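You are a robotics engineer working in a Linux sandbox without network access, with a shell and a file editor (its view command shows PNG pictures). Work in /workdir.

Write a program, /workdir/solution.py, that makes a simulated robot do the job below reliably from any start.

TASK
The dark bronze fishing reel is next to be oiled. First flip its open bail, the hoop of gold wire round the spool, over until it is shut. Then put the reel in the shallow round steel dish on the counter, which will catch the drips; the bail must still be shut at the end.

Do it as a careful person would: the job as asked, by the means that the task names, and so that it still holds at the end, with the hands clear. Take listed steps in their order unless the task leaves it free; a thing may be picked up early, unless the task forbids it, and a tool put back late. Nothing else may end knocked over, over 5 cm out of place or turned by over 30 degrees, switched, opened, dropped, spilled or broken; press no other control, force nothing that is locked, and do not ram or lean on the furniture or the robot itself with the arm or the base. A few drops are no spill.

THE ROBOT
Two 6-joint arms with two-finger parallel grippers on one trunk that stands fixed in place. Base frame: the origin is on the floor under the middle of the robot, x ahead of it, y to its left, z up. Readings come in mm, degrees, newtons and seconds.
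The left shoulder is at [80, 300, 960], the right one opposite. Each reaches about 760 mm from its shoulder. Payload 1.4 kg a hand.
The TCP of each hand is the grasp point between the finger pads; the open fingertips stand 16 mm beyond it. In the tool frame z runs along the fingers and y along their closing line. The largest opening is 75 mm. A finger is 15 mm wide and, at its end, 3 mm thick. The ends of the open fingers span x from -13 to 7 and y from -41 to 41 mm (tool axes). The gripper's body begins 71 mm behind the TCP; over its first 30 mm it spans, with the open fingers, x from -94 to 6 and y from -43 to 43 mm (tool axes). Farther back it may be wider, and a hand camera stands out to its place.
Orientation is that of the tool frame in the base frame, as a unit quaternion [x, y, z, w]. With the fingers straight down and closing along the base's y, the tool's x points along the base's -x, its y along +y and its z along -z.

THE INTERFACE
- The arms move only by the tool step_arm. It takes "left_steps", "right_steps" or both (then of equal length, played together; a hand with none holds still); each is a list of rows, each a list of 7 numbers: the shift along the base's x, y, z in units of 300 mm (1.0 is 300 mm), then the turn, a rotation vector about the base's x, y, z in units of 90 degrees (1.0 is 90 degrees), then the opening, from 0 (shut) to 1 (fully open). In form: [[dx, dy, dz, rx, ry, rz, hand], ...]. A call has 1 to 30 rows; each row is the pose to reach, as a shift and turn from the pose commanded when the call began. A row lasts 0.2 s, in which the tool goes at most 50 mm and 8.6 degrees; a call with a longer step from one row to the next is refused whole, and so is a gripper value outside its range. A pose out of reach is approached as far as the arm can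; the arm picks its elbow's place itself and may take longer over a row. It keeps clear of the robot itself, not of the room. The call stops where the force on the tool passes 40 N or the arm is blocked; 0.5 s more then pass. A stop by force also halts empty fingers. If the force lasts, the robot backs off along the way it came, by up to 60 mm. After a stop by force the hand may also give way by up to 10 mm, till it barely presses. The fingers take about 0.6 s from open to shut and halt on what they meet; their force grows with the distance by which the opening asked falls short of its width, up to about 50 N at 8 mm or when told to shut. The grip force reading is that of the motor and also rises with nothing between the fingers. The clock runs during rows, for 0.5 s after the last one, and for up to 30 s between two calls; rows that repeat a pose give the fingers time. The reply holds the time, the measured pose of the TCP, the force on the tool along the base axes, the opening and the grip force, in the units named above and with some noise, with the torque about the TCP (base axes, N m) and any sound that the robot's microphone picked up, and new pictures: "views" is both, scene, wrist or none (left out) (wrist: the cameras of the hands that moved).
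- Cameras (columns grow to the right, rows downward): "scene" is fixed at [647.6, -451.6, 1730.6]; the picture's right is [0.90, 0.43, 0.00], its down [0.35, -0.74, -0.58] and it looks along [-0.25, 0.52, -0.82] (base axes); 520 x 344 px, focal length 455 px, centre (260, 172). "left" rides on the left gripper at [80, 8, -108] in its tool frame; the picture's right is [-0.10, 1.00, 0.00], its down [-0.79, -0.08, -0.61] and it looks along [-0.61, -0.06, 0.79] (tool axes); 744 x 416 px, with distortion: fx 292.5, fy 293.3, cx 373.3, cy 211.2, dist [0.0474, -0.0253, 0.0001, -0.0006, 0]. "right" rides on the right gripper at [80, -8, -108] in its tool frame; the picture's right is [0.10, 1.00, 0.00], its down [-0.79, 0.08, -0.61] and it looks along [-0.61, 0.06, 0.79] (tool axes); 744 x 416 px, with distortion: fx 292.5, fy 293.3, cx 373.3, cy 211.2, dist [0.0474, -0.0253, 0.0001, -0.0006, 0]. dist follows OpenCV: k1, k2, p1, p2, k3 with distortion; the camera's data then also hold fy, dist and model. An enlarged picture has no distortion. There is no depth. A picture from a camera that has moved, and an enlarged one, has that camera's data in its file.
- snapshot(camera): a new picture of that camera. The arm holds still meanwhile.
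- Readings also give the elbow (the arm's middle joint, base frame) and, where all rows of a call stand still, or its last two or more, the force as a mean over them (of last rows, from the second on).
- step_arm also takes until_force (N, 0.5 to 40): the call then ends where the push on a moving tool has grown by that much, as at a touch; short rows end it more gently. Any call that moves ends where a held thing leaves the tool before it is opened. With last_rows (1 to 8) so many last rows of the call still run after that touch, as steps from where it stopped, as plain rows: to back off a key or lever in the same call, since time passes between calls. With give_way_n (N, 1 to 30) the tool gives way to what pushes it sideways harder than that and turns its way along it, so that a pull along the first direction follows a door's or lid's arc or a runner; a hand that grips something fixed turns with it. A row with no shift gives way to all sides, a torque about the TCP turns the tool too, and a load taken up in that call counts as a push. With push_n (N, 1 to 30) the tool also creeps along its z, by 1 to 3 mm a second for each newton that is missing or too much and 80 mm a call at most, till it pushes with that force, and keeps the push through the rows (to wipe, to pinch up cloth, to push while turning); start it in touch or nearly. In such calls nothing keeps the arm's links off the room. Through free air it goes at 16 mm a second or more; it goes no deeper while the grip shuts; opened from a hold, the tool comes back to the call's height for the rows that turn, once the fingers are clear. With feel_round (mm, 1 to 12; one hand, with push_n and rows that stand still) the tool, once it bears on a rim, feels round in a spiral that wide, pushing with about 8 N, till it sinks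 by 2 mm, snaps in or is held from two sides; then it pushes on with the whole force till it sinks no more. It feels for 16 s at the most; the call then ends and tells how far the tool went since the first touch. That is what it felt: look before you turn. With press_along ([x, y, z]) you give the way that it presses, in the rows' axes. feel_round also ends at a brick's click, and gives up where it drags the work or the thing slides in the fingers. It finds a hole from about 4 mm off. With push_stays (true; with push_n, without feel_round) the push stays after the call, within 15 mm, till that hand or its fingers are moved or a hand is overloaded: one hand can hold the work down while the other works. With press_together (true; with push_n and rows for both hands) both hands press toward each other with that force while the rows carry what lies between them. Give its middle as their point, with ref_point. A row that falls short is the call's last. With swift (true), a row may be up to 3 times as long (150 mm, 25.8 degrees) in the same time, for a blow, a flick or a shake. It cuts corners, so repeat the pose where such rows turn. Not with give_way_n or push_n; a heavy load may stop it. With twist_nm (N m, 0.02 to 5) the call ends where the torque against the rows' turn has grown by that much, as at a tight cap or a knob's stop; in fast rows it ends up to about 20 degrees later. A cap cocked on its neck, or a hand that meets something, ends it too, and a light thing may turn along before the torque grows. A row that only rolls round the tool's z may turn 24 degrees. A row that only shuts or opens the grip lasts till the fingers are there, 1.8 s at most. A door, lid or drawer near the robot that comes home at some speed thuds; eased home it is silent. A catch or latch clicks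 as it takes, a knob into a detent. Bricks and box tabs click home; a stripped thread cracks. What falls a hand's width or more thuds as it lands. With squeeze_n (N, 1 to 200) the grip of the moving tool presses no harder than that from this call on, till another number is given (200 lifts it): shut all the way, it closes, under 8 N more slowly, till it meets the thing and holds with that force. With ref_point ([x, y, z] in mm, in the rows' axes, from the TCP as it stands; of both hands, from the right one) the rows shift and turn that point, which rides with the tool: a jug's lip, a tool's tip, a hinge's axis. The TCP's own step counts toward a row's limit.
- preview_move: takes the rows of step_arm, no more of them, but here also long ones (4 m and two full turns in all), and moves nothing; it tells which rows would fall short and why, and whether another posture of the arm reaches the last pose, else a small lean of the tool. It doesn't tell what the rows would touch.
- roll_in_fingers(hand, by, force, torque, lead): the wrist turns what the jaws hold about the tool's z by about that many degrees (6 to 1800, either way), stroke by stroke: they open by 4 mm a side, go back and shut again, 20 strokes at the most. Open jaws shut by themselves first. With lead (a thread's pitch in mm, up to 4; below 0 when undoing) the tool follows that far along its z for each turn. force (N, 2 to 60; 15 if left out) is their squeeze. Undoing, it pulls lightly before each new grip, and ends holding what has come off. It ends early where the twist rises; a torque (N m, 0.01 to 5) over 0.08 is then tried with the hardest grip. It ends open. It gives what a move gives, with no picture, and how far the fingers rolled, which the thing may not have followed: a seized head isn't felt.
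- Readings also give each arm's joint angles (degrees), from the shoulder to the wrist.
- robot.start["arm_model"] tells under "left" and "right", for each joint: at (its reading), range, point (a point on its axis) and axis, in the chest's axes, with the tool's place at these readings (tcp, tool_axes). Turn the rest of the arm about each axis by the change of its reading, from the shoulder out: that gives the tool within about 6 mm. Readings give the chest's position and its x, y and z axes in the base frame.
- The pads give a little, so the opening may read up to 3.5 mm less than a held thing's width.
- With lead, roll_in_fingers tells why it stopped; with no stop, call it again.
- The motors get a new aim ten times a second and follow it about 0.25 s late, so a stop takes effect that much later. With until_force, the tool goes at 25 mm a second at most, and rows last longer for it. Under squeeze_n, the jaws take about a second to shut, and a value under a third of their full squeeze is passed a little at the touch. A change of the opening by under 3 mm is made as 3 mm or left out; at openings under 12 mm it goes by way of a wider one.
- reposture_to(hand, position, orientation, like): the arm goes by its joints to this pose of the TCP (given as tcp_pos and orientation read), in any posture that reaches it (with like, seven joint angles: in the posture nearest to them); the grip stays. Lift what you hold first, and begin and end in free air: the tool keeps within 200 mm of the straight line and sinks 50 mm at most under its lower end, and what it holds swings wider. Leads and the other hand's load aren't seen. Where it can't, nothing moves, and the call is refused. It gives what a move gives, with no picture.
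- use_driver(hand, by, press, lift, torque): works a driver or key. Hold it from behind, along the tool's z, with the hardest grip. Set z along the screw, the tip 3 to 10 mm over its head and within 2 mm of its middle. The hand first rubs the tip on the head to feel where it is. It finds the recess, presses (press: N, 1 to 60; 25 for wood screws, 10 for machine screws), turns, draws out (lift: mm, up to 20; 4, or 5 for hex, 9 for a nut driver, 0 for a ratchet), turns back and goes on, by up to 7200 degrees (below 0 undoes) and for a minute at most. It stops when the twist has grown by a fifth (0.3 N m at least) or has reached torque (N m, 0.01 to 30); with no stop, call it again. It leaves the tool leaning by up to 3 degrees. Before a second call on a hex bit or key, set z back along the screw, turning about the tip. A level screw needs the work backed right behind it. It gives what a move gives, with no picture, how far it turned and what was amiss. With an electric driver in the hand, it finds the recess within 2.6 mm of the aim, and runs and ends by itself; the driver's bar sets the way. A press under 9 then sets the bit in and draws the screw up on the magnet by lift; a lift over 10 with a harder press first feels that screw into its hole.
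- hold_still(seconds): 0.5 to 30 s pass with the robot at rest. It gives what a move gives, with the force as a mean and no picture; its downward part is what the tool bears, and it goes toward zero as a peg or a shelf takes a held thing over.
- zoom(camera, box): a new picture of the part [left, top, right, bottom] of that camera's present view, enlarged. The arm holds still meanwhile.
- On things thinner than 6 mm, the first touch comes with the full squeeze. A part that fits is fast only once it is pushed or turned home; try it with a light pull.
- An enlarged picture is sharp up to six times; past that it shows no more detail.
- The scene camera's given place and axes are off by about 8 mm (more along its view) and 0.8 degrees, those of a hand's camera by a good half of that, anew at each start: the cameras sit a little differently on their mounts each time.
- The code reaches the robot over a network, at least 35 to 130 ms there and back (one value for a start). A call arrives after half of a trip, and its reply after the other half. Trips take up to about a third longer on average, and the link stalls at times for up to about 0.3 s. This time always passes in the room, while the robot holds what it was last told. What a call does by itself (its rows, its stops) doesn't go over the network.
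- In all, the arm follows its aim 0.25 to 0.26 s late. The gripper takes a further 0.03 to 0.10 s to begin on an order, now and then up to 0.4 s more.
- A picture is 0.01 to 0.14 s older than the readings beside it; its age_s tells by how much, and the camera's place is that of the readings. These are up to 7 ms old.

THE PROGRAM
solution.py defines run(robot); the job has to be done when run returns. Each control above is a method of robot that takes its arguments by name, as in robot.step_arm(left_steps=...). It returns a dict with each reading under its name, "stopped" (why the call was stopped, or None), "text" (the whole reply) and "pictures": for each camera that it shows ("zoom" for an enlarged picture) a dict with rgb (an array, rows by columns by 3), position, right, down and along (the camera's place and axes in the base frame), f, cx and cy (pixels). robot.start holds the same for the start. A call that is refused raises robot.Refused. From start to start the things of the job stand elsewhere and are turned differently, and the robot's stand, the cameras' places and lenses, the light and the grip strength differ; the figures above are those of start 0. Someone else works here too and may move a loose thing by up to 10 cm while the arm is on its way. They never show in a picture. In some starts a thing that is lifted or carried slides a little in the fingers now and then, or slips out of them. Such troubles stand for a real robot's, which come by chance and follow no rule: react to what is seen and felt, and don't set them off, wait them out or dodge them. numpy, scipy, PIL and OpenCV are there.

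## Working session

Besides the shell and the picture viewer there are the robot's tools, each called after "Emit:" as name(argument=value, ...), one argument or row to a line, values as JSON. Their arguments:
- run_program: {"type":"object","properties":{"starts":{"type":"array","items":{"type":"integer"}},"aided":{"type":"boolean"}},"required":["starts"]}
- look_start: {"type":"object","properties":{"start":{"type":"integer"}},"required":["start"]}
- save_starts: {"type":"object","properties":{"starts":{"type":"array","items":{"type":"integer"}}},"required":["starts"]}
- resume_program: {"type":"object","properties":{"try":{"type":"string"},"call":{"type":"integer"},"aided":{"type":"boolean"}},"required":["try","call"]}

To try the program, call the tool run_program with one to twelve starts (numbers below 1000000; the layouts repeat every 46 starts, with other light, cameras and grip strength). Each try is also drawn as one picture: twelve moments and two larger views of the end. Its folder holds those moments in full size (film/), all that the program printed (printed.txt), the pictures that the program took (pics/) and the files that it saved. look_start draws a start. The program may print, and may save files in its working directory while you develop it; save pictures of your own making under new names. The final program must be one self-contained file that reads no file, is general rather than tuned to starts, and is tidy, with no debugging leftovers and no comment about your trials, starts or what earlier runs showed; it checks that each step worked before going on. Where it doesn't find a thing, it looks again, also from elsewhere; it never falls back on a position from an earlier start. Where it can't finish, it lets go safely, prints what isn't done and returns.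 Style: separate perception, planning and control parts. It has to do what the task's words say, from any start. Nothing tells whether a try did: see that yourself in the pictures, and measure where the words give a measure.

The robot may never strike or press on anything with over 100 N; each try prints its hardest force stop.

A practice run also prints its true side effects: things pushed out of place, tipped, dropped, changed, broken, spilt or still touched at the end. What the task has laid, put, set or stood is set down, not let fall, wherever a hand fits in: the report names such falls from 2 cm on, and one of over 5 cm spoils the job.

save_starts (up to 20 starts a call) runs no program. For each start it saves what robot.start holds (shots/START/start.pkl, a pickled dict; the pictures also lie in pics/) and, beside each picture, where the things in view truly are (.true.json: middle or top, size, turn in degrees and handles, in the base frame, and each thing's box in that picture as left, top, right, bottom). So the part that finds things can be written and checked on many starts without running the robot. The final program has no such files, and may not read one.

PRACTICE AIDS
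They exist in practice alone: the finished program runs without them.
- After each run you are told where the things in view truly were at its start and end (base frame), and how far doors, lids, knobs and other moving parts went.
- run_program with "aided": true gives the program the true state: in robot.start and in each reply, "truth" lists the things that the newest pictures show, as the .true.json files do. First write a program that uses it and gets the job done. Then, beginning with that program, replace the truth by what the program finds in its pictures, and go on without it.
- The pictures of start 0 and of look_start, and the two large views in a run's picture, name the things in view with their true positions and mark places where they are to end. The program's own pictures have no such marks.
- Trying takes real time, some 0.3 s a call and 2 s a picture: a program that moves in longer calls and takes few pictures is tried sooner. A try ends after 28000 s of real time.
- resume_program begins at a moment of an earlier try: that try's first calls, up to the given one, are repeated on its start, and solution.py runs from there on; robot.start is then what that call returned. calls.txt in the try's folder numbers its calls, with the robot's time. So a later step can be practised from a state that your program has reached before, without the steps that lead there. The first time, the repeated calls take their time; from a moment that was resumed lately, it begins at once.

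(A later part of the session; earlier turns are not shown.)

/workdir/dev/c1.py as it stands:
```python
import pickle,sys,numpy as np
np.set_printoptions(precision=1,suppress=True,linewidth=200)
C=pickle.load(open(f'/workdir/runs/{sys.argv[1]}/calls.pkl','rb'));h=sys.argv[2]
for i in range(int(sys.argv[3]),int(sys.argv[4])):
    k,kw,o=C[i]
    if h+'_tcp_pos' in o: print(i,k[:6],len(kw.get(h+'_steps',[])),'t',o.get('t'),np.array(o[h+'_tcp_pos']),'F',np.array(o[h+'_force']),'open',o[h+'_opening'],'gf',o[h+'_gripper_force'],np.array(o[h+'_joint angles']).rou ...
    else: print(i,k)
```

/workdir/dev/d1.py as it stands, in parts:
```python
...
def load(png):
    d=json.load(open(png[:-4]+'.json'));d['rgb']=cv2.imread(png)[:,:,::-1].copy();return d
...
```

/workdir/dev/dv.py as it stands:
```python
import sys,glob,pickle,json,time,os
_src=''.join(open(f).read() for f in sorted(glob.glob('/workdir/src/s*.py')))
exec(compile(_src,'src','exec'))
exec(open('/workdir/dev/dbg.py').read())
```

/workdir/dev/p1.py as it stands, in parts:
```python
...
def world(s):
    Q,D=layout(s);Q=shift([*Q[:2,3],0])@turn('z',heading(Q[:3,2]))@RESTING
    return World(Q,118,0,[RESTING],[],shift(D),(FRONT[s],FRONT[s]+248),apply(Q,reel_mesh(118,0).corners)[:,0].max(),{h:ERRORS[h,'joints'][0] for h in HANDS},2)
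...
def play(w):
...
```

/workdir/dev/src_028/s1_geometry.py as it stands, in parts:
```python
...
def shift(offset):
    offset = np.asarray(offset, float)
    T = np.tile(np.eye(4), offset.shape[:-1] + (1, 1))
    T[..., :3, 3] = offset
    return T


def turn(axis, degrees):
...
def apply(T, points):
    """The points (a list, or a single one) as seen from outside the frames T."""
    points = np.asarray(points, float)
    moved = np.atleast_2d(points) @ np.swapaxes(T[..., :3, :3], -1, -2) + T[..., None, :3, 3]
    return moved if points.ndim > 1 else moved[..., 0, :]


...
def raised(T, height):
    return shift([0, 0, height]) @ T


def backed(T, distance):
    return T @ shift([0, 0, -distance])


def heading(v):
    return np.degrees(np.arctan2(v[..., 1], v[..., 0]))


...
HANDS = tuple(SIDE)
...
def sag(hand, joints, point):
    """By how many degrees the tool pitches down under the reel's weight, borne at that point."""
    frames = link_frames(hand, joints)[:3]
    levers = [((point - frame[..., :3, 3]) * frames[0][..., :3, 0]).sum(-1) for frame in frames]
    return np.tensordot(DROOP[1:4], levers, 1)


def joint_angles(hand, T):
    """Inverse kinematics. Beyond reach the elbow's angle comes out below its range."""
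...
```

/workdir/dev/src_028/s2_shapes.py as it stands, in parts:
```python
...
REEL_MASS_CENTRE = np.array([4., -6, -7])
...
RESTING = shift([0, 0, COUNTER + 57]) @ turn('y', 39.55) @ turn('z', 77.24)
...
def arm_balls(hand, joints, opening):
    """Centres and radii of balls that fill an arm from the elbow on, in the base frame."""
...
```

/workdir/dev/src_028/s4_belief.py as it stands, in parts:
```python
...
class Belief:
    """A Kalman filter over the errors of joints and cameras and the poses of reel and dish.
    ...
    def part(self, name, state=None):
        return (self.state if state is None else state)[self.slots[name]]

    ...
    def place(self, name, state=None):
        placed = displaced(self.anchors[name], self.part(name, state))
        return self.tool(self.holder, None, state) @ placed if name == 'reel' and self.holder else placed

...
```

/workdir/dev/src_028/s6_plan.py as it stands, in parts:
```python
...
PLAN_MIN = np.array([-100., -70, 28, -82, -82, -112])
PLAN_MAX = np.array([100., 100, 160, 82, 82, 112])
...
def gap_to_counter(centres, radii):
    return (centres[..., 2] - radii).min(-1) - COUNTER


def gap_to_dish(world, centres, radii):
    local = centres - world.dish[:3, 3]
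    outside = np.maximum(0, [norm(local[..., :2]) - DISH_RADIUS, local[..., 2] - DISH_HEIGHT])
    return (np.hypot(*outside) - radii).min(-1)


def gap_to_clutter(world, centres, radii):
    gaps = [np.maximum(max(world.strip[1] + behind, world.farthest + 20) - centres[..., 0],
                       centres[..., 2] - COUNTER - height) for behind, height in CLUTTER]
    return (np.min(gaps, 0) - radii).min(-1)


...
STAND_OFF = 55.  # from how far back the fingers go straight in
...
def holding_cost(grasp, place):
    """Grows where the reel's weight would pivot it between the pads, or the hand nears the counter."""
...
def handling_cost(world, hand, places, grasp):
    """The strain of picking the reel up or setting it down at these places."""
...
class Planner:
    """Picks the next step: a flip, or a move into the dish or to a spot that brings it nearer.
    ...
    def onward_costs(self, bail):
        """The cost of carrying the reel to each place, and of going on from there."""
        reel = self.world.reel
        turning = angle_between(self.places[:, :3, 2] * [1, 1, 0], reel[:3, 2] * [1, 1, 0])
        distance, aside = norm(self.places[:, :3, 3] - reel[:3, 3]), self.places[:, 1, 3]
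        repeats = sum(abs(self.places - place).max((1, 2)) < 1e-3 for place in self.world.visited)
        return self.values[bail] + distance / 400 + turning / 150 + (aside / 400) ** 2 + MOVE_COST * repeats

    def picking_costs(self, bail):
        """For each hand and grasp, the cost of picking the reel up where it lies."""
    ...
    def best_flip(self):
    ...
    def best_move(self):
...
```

View /workdir/runs/030_start303/film.png

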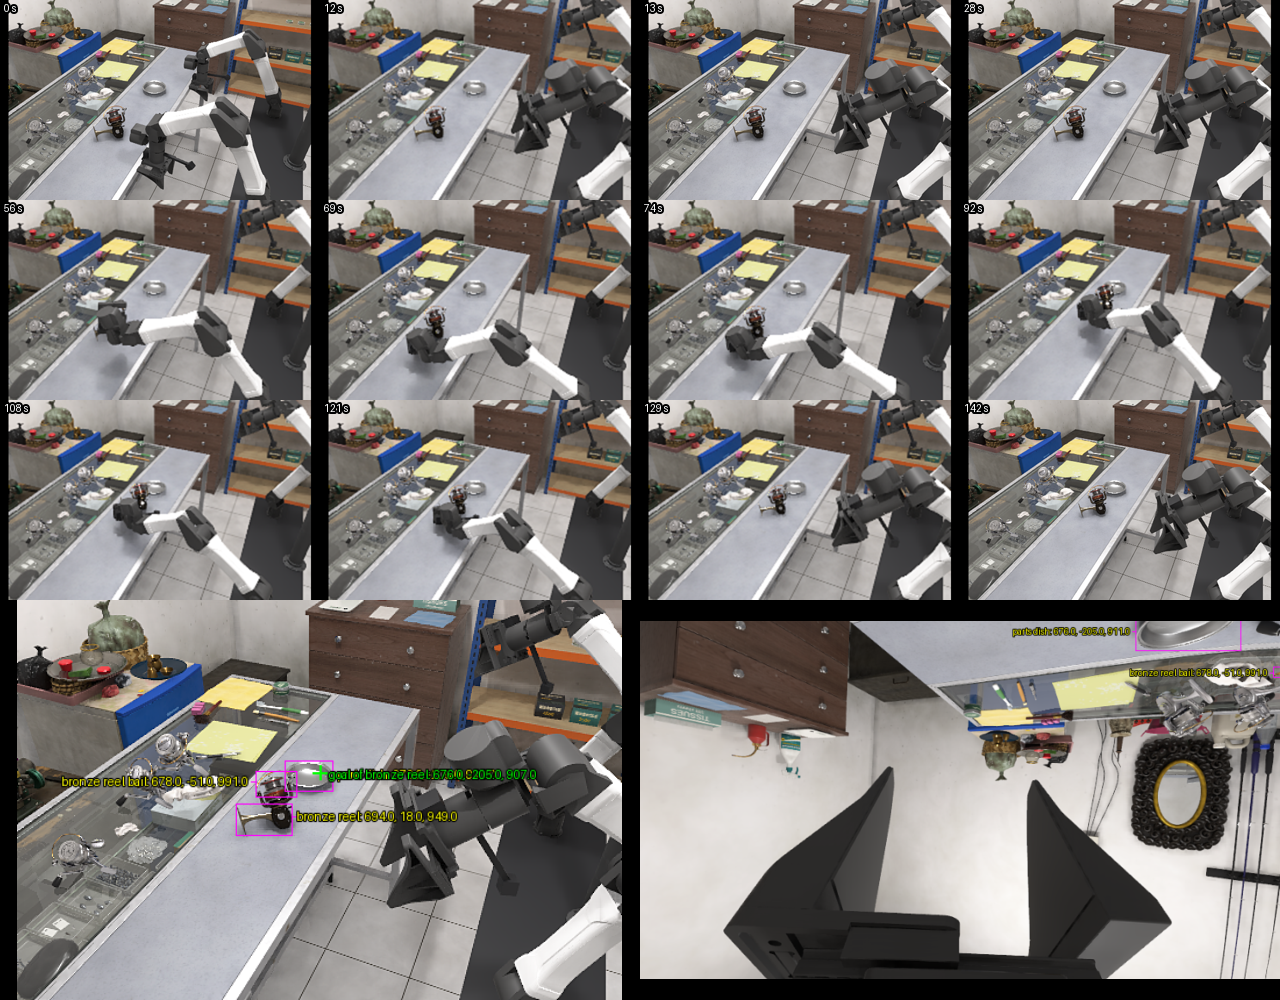

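```bash
cd /workdir; cat dev/w0.py; cat dev/dbg.py | head -60; cat dev/p1.py | head -60; ls runs/030_start303
```

```text
# ---------------------------------------------------------------- development wrapper
IMS=[];LOG=[];CALLS=[];NOTES=[]
def note(*a): NOTES.append(' '.join(map(str,a)))
class Spy:
    def __init__(s,r): s.r=r;s.start=r.start;s.Refused=r.Refused;s.truth=r.start.get('truth');s.n=0;s.t=0;CALLS.append(('start',{},{a:b for a,b in r.start.items() if a!='pictures'}))
    def __getattr__(s,k):
        f=getattr(s.r,k)
        def g(*a,**kw):
            o=f(*a,**kw);s.n+=1;s.t=o.get('t',s.t);CALLS.append((k,kw,{a:b for a,b in o.items() if a!='pictures'}))
            if o.get('pictures'): s.truth=o.get('truth')
            if o.get('stopped'): note('STOP',s.n,o['stopped'])
            for l in o['text'].split('\n'):
                if 'out of reach' in l or 'sound' in l or 'heard' in l: note('  !',s.n,l[:150])
            return o
        return g
_fit=Eyes.fit
def _fit2(self,picture,name):
    b=copy.deepcopy(self.belief);fit,v=_fit(self,picture,name);LOG.append((picture.camera,picture.data,name,b,self.robot.truth))
    IMS.append(overlay(v,self.belief.mesh(name),fit.pose,f'{len(IMS)} {picture.camera} {name} {fit.quality:.2f} {fit.seen:.0f}',240));self.last=fit;return fit,v
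Eyes.fit=_fit2
_fr=Eyes.fit_reel
def _fr2(self,picture):
    r=_fr(self,picture);self.last=r[0];return r
Eyes.fit_reel=_fr2
_study=Eyes.study
def _study2(self,picture,name,*a):
    was=self.bail_seen;self.bail_seen=False;before=self.belief.place(name) if name in self.belief.anchors else None
    ok=_study(self,picture,name,*a);b=self.belief;t=self.robot.truth;e=''
    if name=='reel' and true_reel(t) is not None: e=f'err {difference(true_reel(t),b.place(name))} {true_parts(t).get("ba")} {true_parts(t).get("ro")}'
    if name=='dish' and true_dish(t) is not None: e=f'err {b.place(name)[:3,3]-true_dish(t)}'
    note(f'   #{len(IMS)-1} c{self.robot.n} {picture.camera} {name} {self.last.quality:.2f} {self.last.seen:.0f}','ok' if ok else 'FAIL',(f'bail {b.bail} {b.rotor}' if self.bail_seen else ''),'d',difference(before,b.place(name)) if before is not None else '',e)
    self.bail_seen|=was;return ok
Eyes.study=_study2
def _trace(cls,name,show=lambda *a:''):
    f=getattr(cls,name)
    def g(self,*a,**k):
        note(f'c{self.robot.n} t{self.robot.t:.0f} {name}',show(self,*a))
        try: return f(self,*a,**k)
        except Setback as e:
            if not hasattr(e,'noted'): e.noted=1;note('SETBACK',e)
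            raise
    setattr(cls,name,g)
def _dir(T): d=-(RESTING@T)[:3,2];return '(%d,%d)'%(heading(d),np.degrees(np.arcsin(d[2])))
SUMMARY=[]
def _s(x): SUMMARY.append(x);return x
_trace(Job,'survey');_trace(Job,'inspect',lambda s,h,n,q:h+' '+n);_trace(Job,'flip',lambda s,h,st:_s('F'+h[0]+_dir(st[0])))
_trace(Job,'pick_up',lambda s,h,g:_s(('U' if g.hold.width==11 else 'T' if g.hold.width<30 else 'S' if apply(g.pose,[-7,0,2])[2]<30 else 'L')+h[0]+_dir(g.pose)))
_trace(Job,'deliver');_trace(Job,'set_down',lambda s,h,c:(c.target[:3,3],difference(s.belief.tool(h),c.end)));_trace(Job,'put_down');_trace(Arms,'set_grip',lambda s,*a:(a,s.belief.tool(a[0])[:3,3]));_trace(Job,'back_out');_trace(Job,'choose_step');_trace(Eyes,'find',lambda s,c,n:c+' '+n)
_run=run
def run(robot):
    r=Spy(robot);t=time.process_time()
    try: _run(r)
    finally:
        print(*SUMMARY,'calls',r.n,'t',round(r.t),'cpu',round(time.process_time()-t),'fails',sum('FAIL' in n for n in NOTES))
        open('notes.txt','w').write('\n'.join(NOTES)+'\n')
        pickle.dump(CALLS,open('calls.pkl','wb'))
        for k in range(0,len(IMS),30): sheet(IMS[k:k+30],6,f'fits{k//30}.png')
        pickle.dump([(a,b,c,d.__dict__,e) for a,b,c,d,e in LOG],open('log.pkl','wb'))

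import pickle,time
np.set_printoptions(precision=1,suppress=True,linewidth=200)
def true_reel(truth):
    T={x['name'].replace('bronze reel','').strip():x for x in truth or []}
    if 'rotor' not in T: return None
    Z=-unit(T['rotor']['axis']);o=np.array(T['rotor']['pivot'])
    if 'crank' in T: Y=-np.array(T['crank']['axis']);X=np.cross(Y,Z)
    elif 'grip' in T: Y=np.array(T['grip']['axis']);X=np.cross(Y,Z)
    elif '' in T:
        X=unit(np.array(T['']['centre'])-o);X=unit(X-Z*(X@Z));X=Rotation.from_rotvec(-Z*np.arctan2(3.5,39.3)).apply(X);Y=np.cross(Z,X)
    else: return None
    U,_,V=np.linalg.svd(np.c_[X,Y,Z]);return pose(U@V,o)
def true_dish(truth):
    D=[x['centre'] for x in truth or [] if 'dish' in x['name']]
    return np.array([D[0][0],D[0][1],D[0][2]-11.]) if D else None
def true_parts(truth): return {x['name'].replace('bronze reel ','')[:2]:x['now'] for x in truth or [] if 'now' in x}
def layout(s):
    import glob,json
    t=[]
    for f in glob.glob(f'/workdir/shots/{s}/pics/*.true.json'):
        d=json.load(open(f));t+=d if isinstance(d,list) else d['things']
    return true_reel(t),true_dish(t)
def overlay(v,m,X,txt='',size=300):
    X=inverse(v.frame)@X;i,n,L,_=v.outline(m,X);P=apply(X,m.points[i]);D=m.pieces[i]@X[:3,:3].T/4;k=size/v.size
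    o=(255*(v.rgb[:,:,::-1]/max(v.rgb.max(),1))**.7).astype(np.uint8);o[~v.valid]//=2;o=np.ascontiguousarray(cv2.resize(o,(size,size),interpolation=cv2.INTER_AREA))
    f=lambda P:np.round(((v.pixels(P)+.5)*k-.5)*16).astype(int)
    for a,b in zip(f(P-D),f(P+D)): cv2.line(o,tuple(a),tuple(b),(0,255,0),1,cv2.LINE_AA,4)
    cv2.putText(o,txt,(3,14),0,.45,(0,0,255),1,cv2.LINE_AA)
    return o
def sheet(ims,nc,name='/workdir/viz/a.png'):
    ims=list(ims)
    while len(ims)%nc: ims.append(ims[0]*0)
    cv2.imwrite(name,np.vstack([np.hstack(ims[i:i+nc]) for i in range(0,len(ims),nc)]))
exec(open('/workdir/dev/dv.py').read())
FRONT=dict(enumerate([469,341,328,336,387,357,350,350,354,346,495,317,357,449,343,390,337,347,433,329,465,344,573,510,316,541,338,556,342,339,519,352,406,338,356,350,433,513,340,373,353,357,476,412,346,548]))
def world(s):
    Q,D=layout(s);Q=shift([*Q[:2,3],0])@turn('z',heading(Q[:3,2]))@RESTING
    return World(Q,118,0,[RESTING],[],shift(D),(FRONT[s],FRONT[s]+248),apply(Q,reel_mesh(118,0).corners)[:,0].max(),{h:ERRORS[h,'joints'][0] for h in HANDS},2)
def describe(w,st):
    T=w.reel@(st.stroke[0] if isinstance(st,Flip) else st.grasp.pose);d=-T[:3,2]
    az=(heading(d)-heading(w.reel[:3,2])+180)%360-180;s='%s(%d,%d'%(st.hand[0],az,np.degrees(np.arcsin(d[2])))
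    if isinstance(st,Flip): return 'F'+s+')'
    return ('U' if st.grasp.hold.width==11 else 'T' if st.grasp.hold.width<30 else 'S' if apply(st.grasp.pose,[-7,0,2])[2]<30 else 'L')+s+' s%.1f)->'%sag(st.hand,joint_angles(st.hand,T),apply(w.reel,REEL_MASS_CENTRE))+('dish' if st.carry.into_dish else '%d,%d,%d'%(*st.carry.target[:2,3],heading(st.carry.target[:3,2])))
def play(w):
    out=[];t=time.time()
    for k in range(7):
        c,st=Planner(w,0).next_step()
        if st is None or not np.isfinite(c): out.append('STUCK');break
        out.append('%.1f '%c+describe(w,st))
        if isinstance(st,Flip): w=w._replace(bail=0)
        elif st.carry.into_dish: break
        else:
            w=w._replace(reel=st.carry.target)
            if angle_between(w.reel[2,:3],RESTING[2,:3])<5: w=w._replace(attitudes=[RESTING])
    return ' | '.join(out)+' %ds'%(time.time()-t)
if __name__=='__main__':
  for s in eval(sys.argv[1]):
    w=world(s);print(s,'%d,%d,%d'%(*w.reel[:2,3],heading(w.reel[:3,2])),play(w),flush=True)
calls.pkl
calls.txt
film
film.png
fits0.png
log.pkl
notes.txt
pics
printed.txt
solution.py
```

```bash
cd /workdir; cat dev/p3.py; cat src/s4_belief.py
```

```text
exec(open('/workdir/dev/p1.py').read().split("if __name__")[0])
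def rest_at(T,att,rng,s=1):
    return shift([*(T[:2,3]+rng.normal(0,4*s,2)),0])@turn('z',heading(T[:3,2])-heading(att[:3,2])+rng.normal(0,2.5*s))@att
def trial(s,seed,mode):
    rng=np.random.default_rng([s,seed]);w=world(s)
    w=w._replace(offsets={h:rng.normal(*ERRORS[h,'joints']) for h in HANDS},reel=rest_at(w.reel,RESTING,rng))
    tag=''
    if 'm' in mode:
        while True:
            d=rng.uniform(-100,100,2)
            if 40<norm(d)<100 and w.reel[0,3]+d[0]>w.strip[0]+40 and w.reel[0,3]+d[0]<w.strip[1]+30 and norm(w.reel[:2,3]+d-w.dish[:2,3])>140: break
        w=w._replace(reel=shift([*d,0])@w.reel)
    if 'r' in mode: w=w._replace(rotor=int(rng.uniform(-180,180)))
    if 't' in mode:
        att=TOPPLED[rng.integers(len(TOPPLED))];p=[np.clip(w.reel[0,3]-50,w.strip[0]+70,w.strip[1]-20),w.reel[1,3],0]
        att=raised(att,-gap_to_counter(apply(att,np.concatenate([c for n,c in reel_mesh(0,w.rotor).tubes if n not in('bail','wire')])),0))
        w=w._replace(reel=shift(p)@turn('z',rng.uniform(0,360))@att,attitudes=[RESTING,att],bail=int(rng.choice([0,118])));tag='roll%d b%d '%(heading(-att[2,:3]),w.bail)
    w=w._replace(farthest=max(w.farthest,apply(w.reel,reel_mesh(118,0).corners)[:,0].max()))
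    out=['%d: %d,%d,%d r%d %s'%(s,*w.reel[:2,3],heading(w.reel[:3,2]),w.rotor,tag)];setbacks=0;n=0
    while n<9:
        c,st=Planner(w._replace(leeway=min(5,2+setbacks)),setbacks).next_step()
        if st is None or not np.isfinite(c):
            out.append('none');setbacks+=1
            if setbacks>2: break
            continue
        n+=1;out.append(describe(w,st).split('->')[0])
        if isinstance(st,Flip): w=w._replace(bail=0);continue
        tool=raised(w.reel@st.grasp.pose,30);held=w._replace(reel=tool@to_pose(rng.normal(0,[2.5,2.5,2.5,2,1,2]))@inverse(st.grasp.pose),leeway=5)
        carry=Planner(held,setbacks).carry_in_hand(st.hand,tool,st.grasp)
        if carry is None: out.append('putdown');setbacks+=1;continue
        if carry.into_dish: return True,n,setbacks,' '.join(out)
        up=angle_between(carry.target[2,:3],RESTING[2,:3])<5
        w=w._replace(visited=w.visited+[carry.target],reel=rest_at(carry.target,RESTING if up else w.attitudes[1],rng),attitudes=[RESTING] if up else w.attitudes);out[-1]+='>%d,%d,%d'%(*w.reel[:2,3],heading(w.reel[:3,2]))
    return False,n,setbacks,' '.join(out)
if __name__=='__main__':
    from multiprocessing import Pool
    all_strokes(0);all_grasps(0,0);all_grasps(118,0)
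    jobs=[(s,k,sys.argv[3] if len(sys.argv)>3 else '') for s in eval(sys.argv[1]) for k in eval(sys.argv[2])]
    with Pool(2) as p: res=p.starmap(trial,jobs,1)
    for r in res:
        if not r[0] or r[2] or r[1]>3 or len(sys.argv)>4: print('OK ' if r[0] else 'BAD',r[3][:190])
    print(sum(r[0] for r in res),'of',len(res),'steps',np.mean([r[1] for r in res]),'setbacks',sum(r[2] for r in res))


# ======================================================================================
# Perception: what is believed about the robot's errors and the things
# ======================================================================================

# Mean and spread of each error of the readings, before anything has been seen.
ERRORS = {'scene': (np.zeros(6), [.9, .9, .9, 9, 9, 15])}
for _hand in HANDS:
    ERRORS[_hand, 'joints'] = (np.array([0, 1, -1.3, 1.8, 0, 0]), [1, .7, .7, 2, 2, 3])
    ERRORS[_hand, 'root'] = (np.zeros(3), [3, 2, 2])
    ERRORS[_hand, 'mount'] = (np.zeros(6), [.35, .35, .35, 3, 3, 5.5])
for _camera in ('scene', *HANDS):
    ERRORS[_camera, 'reel'] = (np.zeros(1), [.8])  # per cent by which a camera misjudges the distance
    ERRORS[_camera, 'dish'] = (np.zeros(1), [1.5])
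PICTURE_NOISE = np.diag(np.square([.5, .5, .5, .6, .6, .6]))


class Belief:
    """A Kalman filter over the errors of joints and cameras and the poses of reel and dish.

    A thing's pose is its anchor displaced by six states. The anchor of a held reel is
    given in the frame of the tool that holds it.
    """

    def __init__(self):
        blocks = {**ERRORS, 'reel': (np.zeros(6), np.ones(6)), 'dish': (np.zeros(6), np.ones(6))}
        ends = np.cumsum([len(mean) for mean, _ in blocks.values()])
        self.slots = {name: slice(end - len(blocks[name][0]), end) for name, end in zip(blocks, ends)}
        self.state = np.concatenate([mean for mean, _ in blocks.values()])
        self.covariance = np.diag(np.concatenate([spread for _, spread in blocks.values()]) ** 2)
        self.anchors, self.holder, self.bail, self.rotor = {}, None, BAIL_OPEN, 0
        self.joints, self.openings = {}, {}

    def saved(self):
        return copy.deepcopy(vars(self))

    def restore(self, saved):
        vars(self).update(saved)

    def part(self, name, state=None):
        return (self.state if state is None else state)[self.slots[name]]

    def tool(self, hand, joints=None, state=None):
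        """Where the tool truly is when the joints read as given (or as they do now)."""
        joints = self.joints[hand] if joints is None else joints
        return (shift(self.part((hand, 'root'), state))
                @ tool_pose(hand, joints + self.part((hand, 'joints'), state)))

    def readings_at(self, hand, T):
        """What the joints read when the tool truly is at T."""
        return joint_angles(hand, shift(-self.part((hand, 'root'))) @ T) - self.part((hand, 'joints'))

    def camera(self, picture, state=None):
        name = picture.camera
        if name == 'scene':
            return picture.reported @ to_pose(self.part('scene', state))
        return (self.tool(name, picture.joints, state) @ CAMERA_MOUNT[name]
                @ to_pose(self.part((name, 'mount'), state)))

    def place(self, name, state=None):
        placed = displaced(self.anchors[name], self.part(name, state))
        return self.tool(self.holder, None, state) @ placed if name == 'reel' and self.holder else placed

    def mesh(self, name):
        if name == 'reel':
            return reel_mesh(self.bail, self.rotor)
        return dish_mesh() if name == 'dish' else finger_mesh(round(self.openings[name]))

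    def assume(self, name, T, spread, holder=None):
        """Start afresh with a thing at T, give or take a turn and a shift along the base's axes."""
        covariance = np.diag(np.square(spread, dtype=float))
        if holder:
            into_tool = inverse(self.tool(holder))
            axes = np.kron(np.eye(2), into_tool[:3, :3])
            T, covariance = into_tool @ T, axes @ covariance @ axes.T
        if name == 'reel':
            self.holder = holder
        slot = self.slots[name]
        self.anchors[name], self.state[slot] = T, 0
        self.covariance[slot], self.covariance[:, slot] = 0, 0
        self.covariance[slot, slot] = covariance

    def doubt(self, name, spread):
        """Allow for a turn and a shift of about this size; a held reel turns about the TCP."""
        slot, lever = self.slots[name], np.eye(6)
        if name == 'reel' and self.holder:
            lever[3:, :3] = np.radians(np.cross(np.eye(3), self.anchors[name][:3, 3])).T
        self.covariance[slot, slot] += lever @ np.diag(np.square(spread, dtype=float)) @ lever.T

    def in_camera(self, picture, name, state=None):
        """The pose of a thing, or of a hand's fingers, in the frame of a picture's camera."""
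        if name in HANDS:
            return inverse(self.camera(picture, state)) @ self.tool(name, picture.joints, state)
        X = inverse(self.camera(picture, state)) @ self.place(name, state)
        return shift(X[:3, 3] * self.part((picture.camera, name), state) / 100) @ X

    def linearise(self, picture, name, state):
        X = self.in_camera(picture, name, state)
        columns = [to_step(inverse(X) @ self.in_camera(picture, name, state + nudge)) / .01
                   for nudge in np.eye(len(state)) * .01]
        jacobian = np.transpose(columns)
        return X, jacobian, jacobian @ self.covariance @ jacobian.T + PICTURE_NOISE

    def expect(self, picture, name):
        """A thing's expected pose in the camera, and the covariance of that in its own frame."""
        X, _, covariance = self.linearise(picture, name, self.state)
        return X, covariance

    def learn(self, picture, name, fit):
        state = self.state
        for _ in range(3):
            X, jacobian, before = self.linearise(picture, name, state)
            gain = self.covariance @ jacobian.T @ np.linalg.inv(before)
            state = self.state + gain @ (to_step(inverse(X) @ fit.pose) + jacobian @ (state - self.state))
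        after = np.linalg.inv(np.linalg.inv(before) + fit.information)
        self.state, self.covariance = state, self.covariance - gain @ (before - after) @ gain.T
```

```bash
cd /workdir; cat > /tmp/a303.py <<'E'
exec(open('/workdir/dev/p1.py').read().split("if __name__")[0])
L=pickle.load(open('runs/030_start303/log.pkl','rb'))
def bel(i):
    b=Belief();b.__dict__.update(L[i][3]);return b
b=bel(-1);w0=world(303%46)
print(b.place('reel'),heading(b.place('reel')[:3,2]),b.rotor,b.bail,{h:b.part((h,'joints')) for h in HANDS}, w0.strip,heading(w0.reel[:3,2]),w0.reel[:3,3])
w=w0._replace(reel=b.place('reel'),dish=b.place('dish'),offsets={h:b.part((h,'joints')) for h in HANDS},leeway=5)
for sb in (0,3):
    P=Planner(w._replace(leeway=min(5,2+sb)),sb)
    pc=P.picking_costs(118);print(sb,'picking finite',np.isfinite(pc).sum(),'vals',np.isfinite(P.values[118]).sum(),np.isfinite(P.values[0]).sum(),P.best_flip()[0],P.best_move()[0])
    for i in np.where(np.isfinite(pc))[0]:
        h,g=P.options[118][i];print('  ',h,g.hold.width,round(pc[i],1),(P.tables[118][i]+P.onward_costs(118)).min())
w1=w0._replace(offsets=w.offsets);print(play(w1))
E
OMP_NUM_THREADS=1 python3 /tmp/a303.py
```

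```text
[[  0.8  -0.2   0.5 672.6]
 [  0.5   0.8  -0.4   4. ]
 [ -0.3   0.6   0.8 959.4]
 [  0.    0.    0.    1. ]] -38.587191738891654 0 118 {'left': array([ 0.8,  0.6, -1.3,  1.6, -0. ,  3.5]), 'right': array([-0. ,  1. , -1.3,  1.8, -0. , -0. ])} (556, 804) -39.22567409732343 [684. 172. 957.]
0 picking finite 0 vals 994 1033 inf inf
3 picking finite 0 vals 1000 1039 inf inf
24.9 Tl(179,17 s5.5)->651,0,-45 | 17.9 Sr(-97,25 s7.5)->676,-350,-135 | 7.7 Fr(-14,17) | 5.7 Lr(-64,40 s7.4)->dish 8s
```

View /workdir/runs/030_start303/fits0.png

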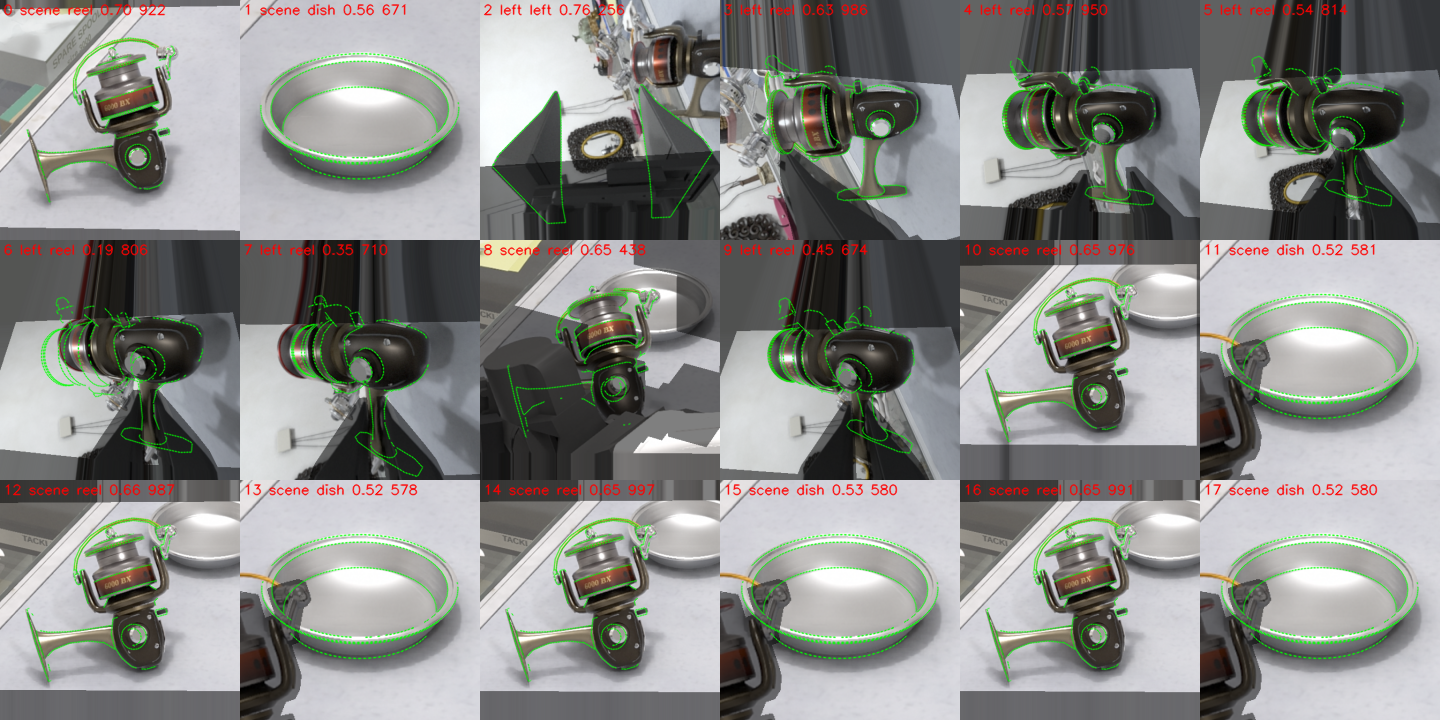

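```bash
cd /workdir; cat >> /tmp/a303.py <<'E'
print('----')
P=Planner(w,3)
for name,reel in (('actual',w.reel),('planned',shift([672.9,0,0])@turn('z',-45)@RESTING),('first',shift([651,0,0])@turn('z',-45)@RESTING)):
  print(name,reel[:3,3],heading(reel[:3,2]));rows=[]
  for h,g in P.options[118]:
    ww=w._replace(reel=reel,leeway=12)
    c=handling_cost(ww,h,reel[None],g)[0]
    if np.isfinite(c):
        tools=np.array([backed(reel@g.pose,k) for k in (0,25,STAND_OFF)]);q=joint_angles(h,np.r_[tools,raised(tools[:1],36)]);read=q-w.offsets[h]
        room=np.minimum(read-PLAN_MIN,PLAN_MAX-read).min(0);ce,r=arm_balls(h,q[:3],g.hold.opening)
        rows.append((c,h,g.hold.width,room,holding_cost(g,reel),[round(f.min()) for f in (gap_to_counter(ce,r),gap_to_dish(w,ce,r),gap_to_clutter(w,ce,r))],sag(h,q[0],apply(reel,REEL_MASS_CENTRE))))
  for r in sorted(rows,key=lambda r:r[0])[:8]: print('  ',*r)
E
OMP_NUM_THREADS=1 python3 /tmp/a303.py | sed -n '/----/,$p'; cat src/s1_geometry.py | sed -n 95,169p
```

```text
----
actual [672.6   4.  959.4] -38.587191738891654
   0.017360343025837856 left 12 [85.4 39.  32.6 58.3 57.2 25.6] inf [4, 148, 149] 7.066714688413261
   0.48145601668546617 left 12 [86.6 35.8 24.  75.7 24.5 10.2] inf [2, 151, 100] 6.667559610347275
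   1.2522541028300451 left 12 [88.6 27.4  7.5 71.7 38.2 28.3] inf [-1, 147, 132] 6.020928142877381
planned [672.9   0.  957. ] -45.0
   0.0 left 12 [83.7 42.8 38.8 53.4 66.7 31.7] 5.37334223449541 [9, 150, 150] 7.541252645074567
   0.3861204884546128 left 12 [87.3 35.  20.2 67.4 47.3 34.6] 4.306514036850936 [10, 148, 146] 6.571266923234473
   0.7743252983264478 right 57 [80.  44.5 13.6 63.6 65.2 78.9] 2.129294375139388 [31, 56, 174] 7.4912890868733
   1.2264190636008288 left 12 [85.  40.6 30.7 73.2 34.2  4.3] 5.037388600471556 [10, 153, 116] 7.151223299098703
first [651.   0. 957.] -45.0
   0.0 left 12 [83.  47.6 48.6 50.  67.3 31.5] 5.37334223449541 [9, 147, 172] 7.494767551681706
   0.006868094861746912 left 12 [86.8 41.5 33.9 63.1 47.7 34.4] 4.306514036850936 [10, 146, 168] 6.526548843457078
   0.09173764729532477 right 57 [79.2 51.8 28.3 70.4 65.9 78.5] 2.129294375139388 [31, 62, 196] 7.455856575365961
   0.43385788493798005 left 12 [85.9 40.2 19.2 67.6 52.4 41.6] 6.081005612603028 [9, 144, 163] 6.278381592830305
   1.1797190332661545 left 12 [84.5 46.1 41.9 68.9 34.6  4.6] 5.037388600471556 [10, 150, 138] 7.110184483301276
   4.65040245469895 left 12 [89.4 25.6 -4.3 63.  30.4 39.8] 4.5354573640941975 [10, 146, 140] 5.306816713376353
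   9.72020376637351 left 12 [ 87.8  35.9  16.4  62.2  17.9 -10.1] 4.478801127578884 [10, 149, 101] 5.9002399195320026
    step = difference(start, end)
    count = max(1, int(np.ceil(max(norm(step[3:]) / stride, norm(step[:3]) / swing))))
    return np.array([displaced(start, step * k / count) for k in range(1, count + 1)])


def raised(T, height):
    return shift([0, 0, height]) @ T


def backed(T, distance):
    return T @ shift([0, 0, -distance])


def heading(v):
    return np.degrees(np.arctan2(v[..., 1], v[..., 0]))


def angle_between(a, b):
    return np.degrees(np.arccos(np.clip((unit(a) * unit(b)).sum(-1), -1, 1)))


SIDE = {'left': 1, 'right': -1}
HANDS = tuple(SIDE)
ARM_ROOT = {hand: np.array([60., 300 * side, 960]) for hand, side in SIDE.items()}
SHOULDER_OFFSET, UPPER_ARM, WRIST_LINK = 20., 264., 74.
FOREARM = np.array([-60., 0, 245])
WRIST_TO_TCP = np.array([44., 0, 166.3])
JOINT_MIN = np.array([-148., -88, 2, -88, -88, -118])
JOINT_MAX = np.array([148., 118, 175, 88, 88, 118])
DROOP = np.array([2.9, 2.9, 2.9, 22.5, 22.5, 22.5]) / 1000  # degrees for each mm of the reel's lever
FULL_OPENING = 75.
CAMERA_MOUNT = {
    hand: shift([80, 7.85 * side, -107.8])
    @ aim([-.6092, -.0595 * side, .7908], [-.0977 * side, .9952, 0])
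    for hand, side in SIDE.items()}


def link_frames(hand, joints):
    """Frames at the shoulder, the elbow, the forearm's end, the wrist and the TCP."""
    q = np.moveaxis(np.asarray(joints, float), -1, 0)
    shoulder = shift(ARM_ROOT[hand]) @ turn('z', q[0]) @ shift([SHOULDER_OFFSET, 0, 0])
    elbow = shoulder @ turn('y', q[1]) @ shift([0, 0, UPPER_ARM])
    forearm = elbow @ turn('y', q[2]) @ shift(FOREARM)
    wrist = forearm @ turn('y', q[3]) @ shift([0, 0, WRIST_LINK])
    tcp = wrist @ turn('x', q[4]) @ turn('z', q[5]) @ shift(WRIST_TO_TCP)
    return shoulder, elbow, forearm, wrist, tcp


def tool_pose(hand, joints):
    return link_frames(hand, joints)[-1]


def sag(hand, joints, point):
    """By how many degrees the tool pitches down under the reel's weight, borne at that point."""
    frames = link_frames(hand, joints)[:3]
    levers = [((point - frame[..., :3, 3]) * frames[0][..., :3, 0]).sum(-1) for frame in frames]
    return np.tensordot(DROOP[1:4], levers, 1)


def joint_angles(hand, T):
    """Inverse kinematics. Beyond reach the elbow's angle comes out below its range."""
    wrist = T[..., :3, 3] - T[..., :3, :3] @ WRIST_TO_TCP - ARM_ROOT[hand]
    yaw = heading(wrist)
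    M = turn('z', -yaw) @ T
    pitch = np.arctan2(M[..., 0, 2], M[..., 2, 2]) % (2 * np.pi)
    out = norm(wrist[..., :2]) - SHOULDER_OFFSET - WRIST_LINK * np.sin(pitch)
    up = wrist[..., 2] - WRIST_LINK * np.cos(pitch)
    forearm = norm(FOREARM)
    cosine = (out ** 2 + up ** 2 - UPPER_ARM ** 2 - forearm ** 2) / (2 * UPPER_ARM * forearm)
    bend = np.where(cosine < 1, np.arccos(np.clip(cosine, -1, 1)), -.3)
    lift = np.arctan2(out, up) - np.arctan2(forearm * np.sin(bend), UPPER_ARM + forearm * np.cos(bend))
    elbow = bend + np.arctan2(-FOREARM[0], FOREARM[2])
    swing = np.arcsin(np.clip(-M[..., 1, 2], -1, 1))
    roll = np.arctan2(M[..., 1, 0], M[..., 1, 1])
    return np.degrees(np.stack([np.radians(yaw), lift, elbow, pitch - lift - elbow, swing, roll], -1))
```

```bash
cd /workdir; OMP_NUM_THREADS=1 python3 dev/c1.py 030_start307 left 52 69; OMP_NUM_THREADS=1 python3 dev/c1.py 029_start215 left 52 69; grep -n "DISH_\|SEATED\|RESTING\|MASS_CENTRE\|TOPPLED" src/s1*.py src/s2*.py src/s3*.py; python3 - <<'E'
import cv2,numpy as np
a=cv2.imread('/workdir/runs/030_start307/fits0.png');b=cv2.imread('/workdir/runs/030_start309/fits0.png');print(a.shape,b.shape)
cv2.imwrite('/workdir/viz/a.png',np.vstack([a[240:],b[:720]]))
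E
```

```text
52 zoom
53 step_a 25 t 133.3 [ 568.  -165.8 1025.5] F [-2.7  3.7 -3.7] open 56.9 gf 56.6 [ 52.  57.   0.  45.   8. 142.  60.] []
54 hold_s 0 t 134.4 [ 567.9 -166.  1025.5] F [-5.6  7.2 -4.8] open 56.9 gf 56.9 [ 52.  57.   0.  45.   8. 142.  60.] []
55 zoom
56 hold_s 0 t 136.1 [ 567.9 -166.  1025.5] F [-4.8  7.8 -5.4] open 56.9 gf 56.8 [ 52.  57.   0.  45.   8. 142.  60.] []
57 zoom
58 step_a 1 t 139.3 [ 570.7 -163.8 1023.8] F [ 1.6 -1.5 -4.2] open 56.8 gf 56.9 [ 51.  57.   0.  44.   7. 143.  59.] []
59 step_a 4 t 140.8 [ 569.3 -164.5  999.2] F [-0.1 -0.2 -2.1] open 56.8 gf 56.7 [ 52.  58.   0.  50.   2. 143.  60.] []
60 step_a 1 t 141.6 [ 569.5 -164.3  997.7] F [ 0.3 -0.8 -3.4] open 56.8 gf 56.9 [ 52.  58.   0.  50.   2. 143.  60.] []
61 step_a 1 t 142.4 [ 571.6 -164.7  999. ] F [ 3.4 -5.6 -4. ] open 56.8 gf 56.6 [ 51.  58.   0.  50.   1. 142.  59.] []
62 step_a 1 t 143.2 [ 570.7 -165.   997.9] F [ 2.1 -3.3 -2.8] open 56.8 gf 56.2 [ 51.  58.   0.  50.   1. 142.  59.] []
63 step_a 2 t 144.2 [ 571.2 -164.3  991.6] F [ 4.5 -5.9 -2.5] open 56.8 gf 57.3 [ 51.  58.   0.  52.  -1. 143.  59.] []
64 step_a 7 t 146.3 [ 570.5 -164.8  989.6] F [-3.4  4.7 -0.5] open 56.8 gf 56.2 [ 51.  58.   0.  52.  -2. 142.  58.] []
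65 step_a 1 t 147.1 [ 570.4 -164.9  989.9] F [ 0.9 -1.   0.3] open 56.8 gf 56.4 [ 51.  58.   0.  52.  -2. 142.  58.] []
66 step_a 2 t 148.3 [ 570.1 -165.2  989.9] F [ 1.1 -0.4 -0.1] open 74.8 gf 0.1 [ 51.  58.   0.  52.  -2. 142.  58.] []
67 step_a 2 t 149.3 [ 570.1 -165.1  989.9] F [ 0.9 -1.5  0. ] open 74.8 gf 0.1 [ 51.  58.   0.  52.  -2. 142.  58.] []
68 step_a 8 t 151.6 [ 514.5 -167.4  993.2] F [  7.8 -10.9  -0.4] open 74.8 gf 0.0 [ 56.  48.   0.  67.  -5. 147.  61.] []
52 zoom
53 step_a 25 t 126.3 [ 567.6 -163.6 1028.8] F [-10.6  15.   -7.6] open 57.5 gf 57.2 [ 51.  56.   0.  46.   7. 142.  59.] []
54 hold_s 0 t 127.5 [ 567.7 -163.1 1029.2] F [-6.6  8.1 -4.9] open 57.5 gf 56.9 [ 51.  56.   0.  46.   7. 142.  59.] []
55 zoom
56 hold_s 0 t 129.0 [ 567.6 -163.1 1029.3] F [-6.2  7.4 -6.1] open 57.5 gf 56.8 [ 51.  56.   0.  46.   7. 142.  59.] []
57 zoom
58 step_a 1 t 131.9 [ 569.2 -161.5 1027.7] F [-5.9  8.  -5. ] open 57.5 gf 56.8 [ 51.  56.   0.  45.   7. 142.  59.] []
59 step_a 4 t 133.3 [ 569.7 -160.7 1003.4] F [ 0.7  0.2 -2.3] open 57.5 gf 56.8 [ 51.  56.   0.  50.   2. 142.  59.] []
60 step_a 1 t 134.3 [ 568.9 -161.6  999.6] F [-10.   10.8  -4.7] open 57.5 gf 56.6 [ 51.  56.   0.  51.   2. 142.  59.] []
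61 step_a 1 t 135.1 [ 570.  -161.  1000.9] F [-3.3  4.4 -4.5] open 57.5 gf 56.7 [ 51.  56.   0.  51.   2. 142.  59.] []
62 step_a 1 t 135.8 [ 570.3 -160.8 1001.6] F [ 3.6 -5.2 -5.2] open 57.5 gf 57.0 [ 51.  56.   0.  51.   2. 142.  59.] []
63 step_a 2 t 136.8 [ 569.5 -161.6  995.7] F [ 3.7 -4.5 -2.2] open 57.5 gf 56.2 [ 51.  56.   0.  53.  -1. 142.  59.] []
64 step_a 8 t 138.9 [ 569.8 -161.3  993.5] F [ 4.7 -6.9  2.7] open 57.5 gf 56.8 [ 51.  56.   0.  54.  -2. 142.  58.] []
65 step_a 1 t 139.7 [ 569.7 -161.5  993.4] F [ 0.6 -0.7 -0.1] open 57.5 gf 57.1 [ 51.  56.   0.  54.  -2. 142.  58.] []
66 step_a 2 t 141.3 [ 569.6 -161.6  993.4] F [ 0.   0.  -0.2] open 74.5 gf 0.0 [ 51.  56.   0.  54.  -2. 142.  58.] []
67 step_a 2 t 142.3 [ 569.6 -161.6  993.4] F [-0.5  0.1 -0.5] open 74.5 gf 0.0 [ 51.  56.   0.  54.  -2. 142.  58.] []
68 step_a 8 t 144.4 [ 514.3 -164.2  997.3] F [ 5.9 -6.7 -1.2] open 74.5 gf 0.1 [ 56.  47.   0.  69.  -6. 146.  60.] []
src/s2_shapes.py:80:REEL_MASS_CENTRE = np.array([4., -6, -7])
src/s2_shapes.py:84:RESTING = shift([0, 0, COUNTER + 57]) @ turn('y', 39.55) @ turn('z', 77.24)
src/s2_shapes.py:86:SEATED = shift([7, -14, 4]) @ displaced(RESTING, np.array([-2.5, 2.5, 0, 0, 0, -COUNTER]))
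src/s2_shapes.py:88:TOPPLED = [shift([0, 0, COUNTER + 35]) @ turn('y', tilt) @ turn('z', -roll) @ shift(-REEL_MASS_CENTRE)
src/s2_shapes.py:91:DISH_RADIUS, DISH_HEIGHT, DISH_FLOOR = 61., 23., 5.5
src/s2_shapes.py:94:        (0, 47, PAN_WALL), (19, 55.5, PAN_WALL), (19.8, 60, PAN_WALL), (21.4, DISH_RADIUS, PAN_RIM),
src/s2_shapes.py:95:        (DISH_HEIGHT, 59.8, PAN_RIM), (22, 56.5, PAN_RIM), (20.5, 54.7, PAN_WALL), (DISH_FLOOR, 47.8, PAN),
src/s2_shapes.py:96:        (DISH_FLOOR, 1, PAN)]])]
(720, 1440, 3) (1200, 1440, 3)
```

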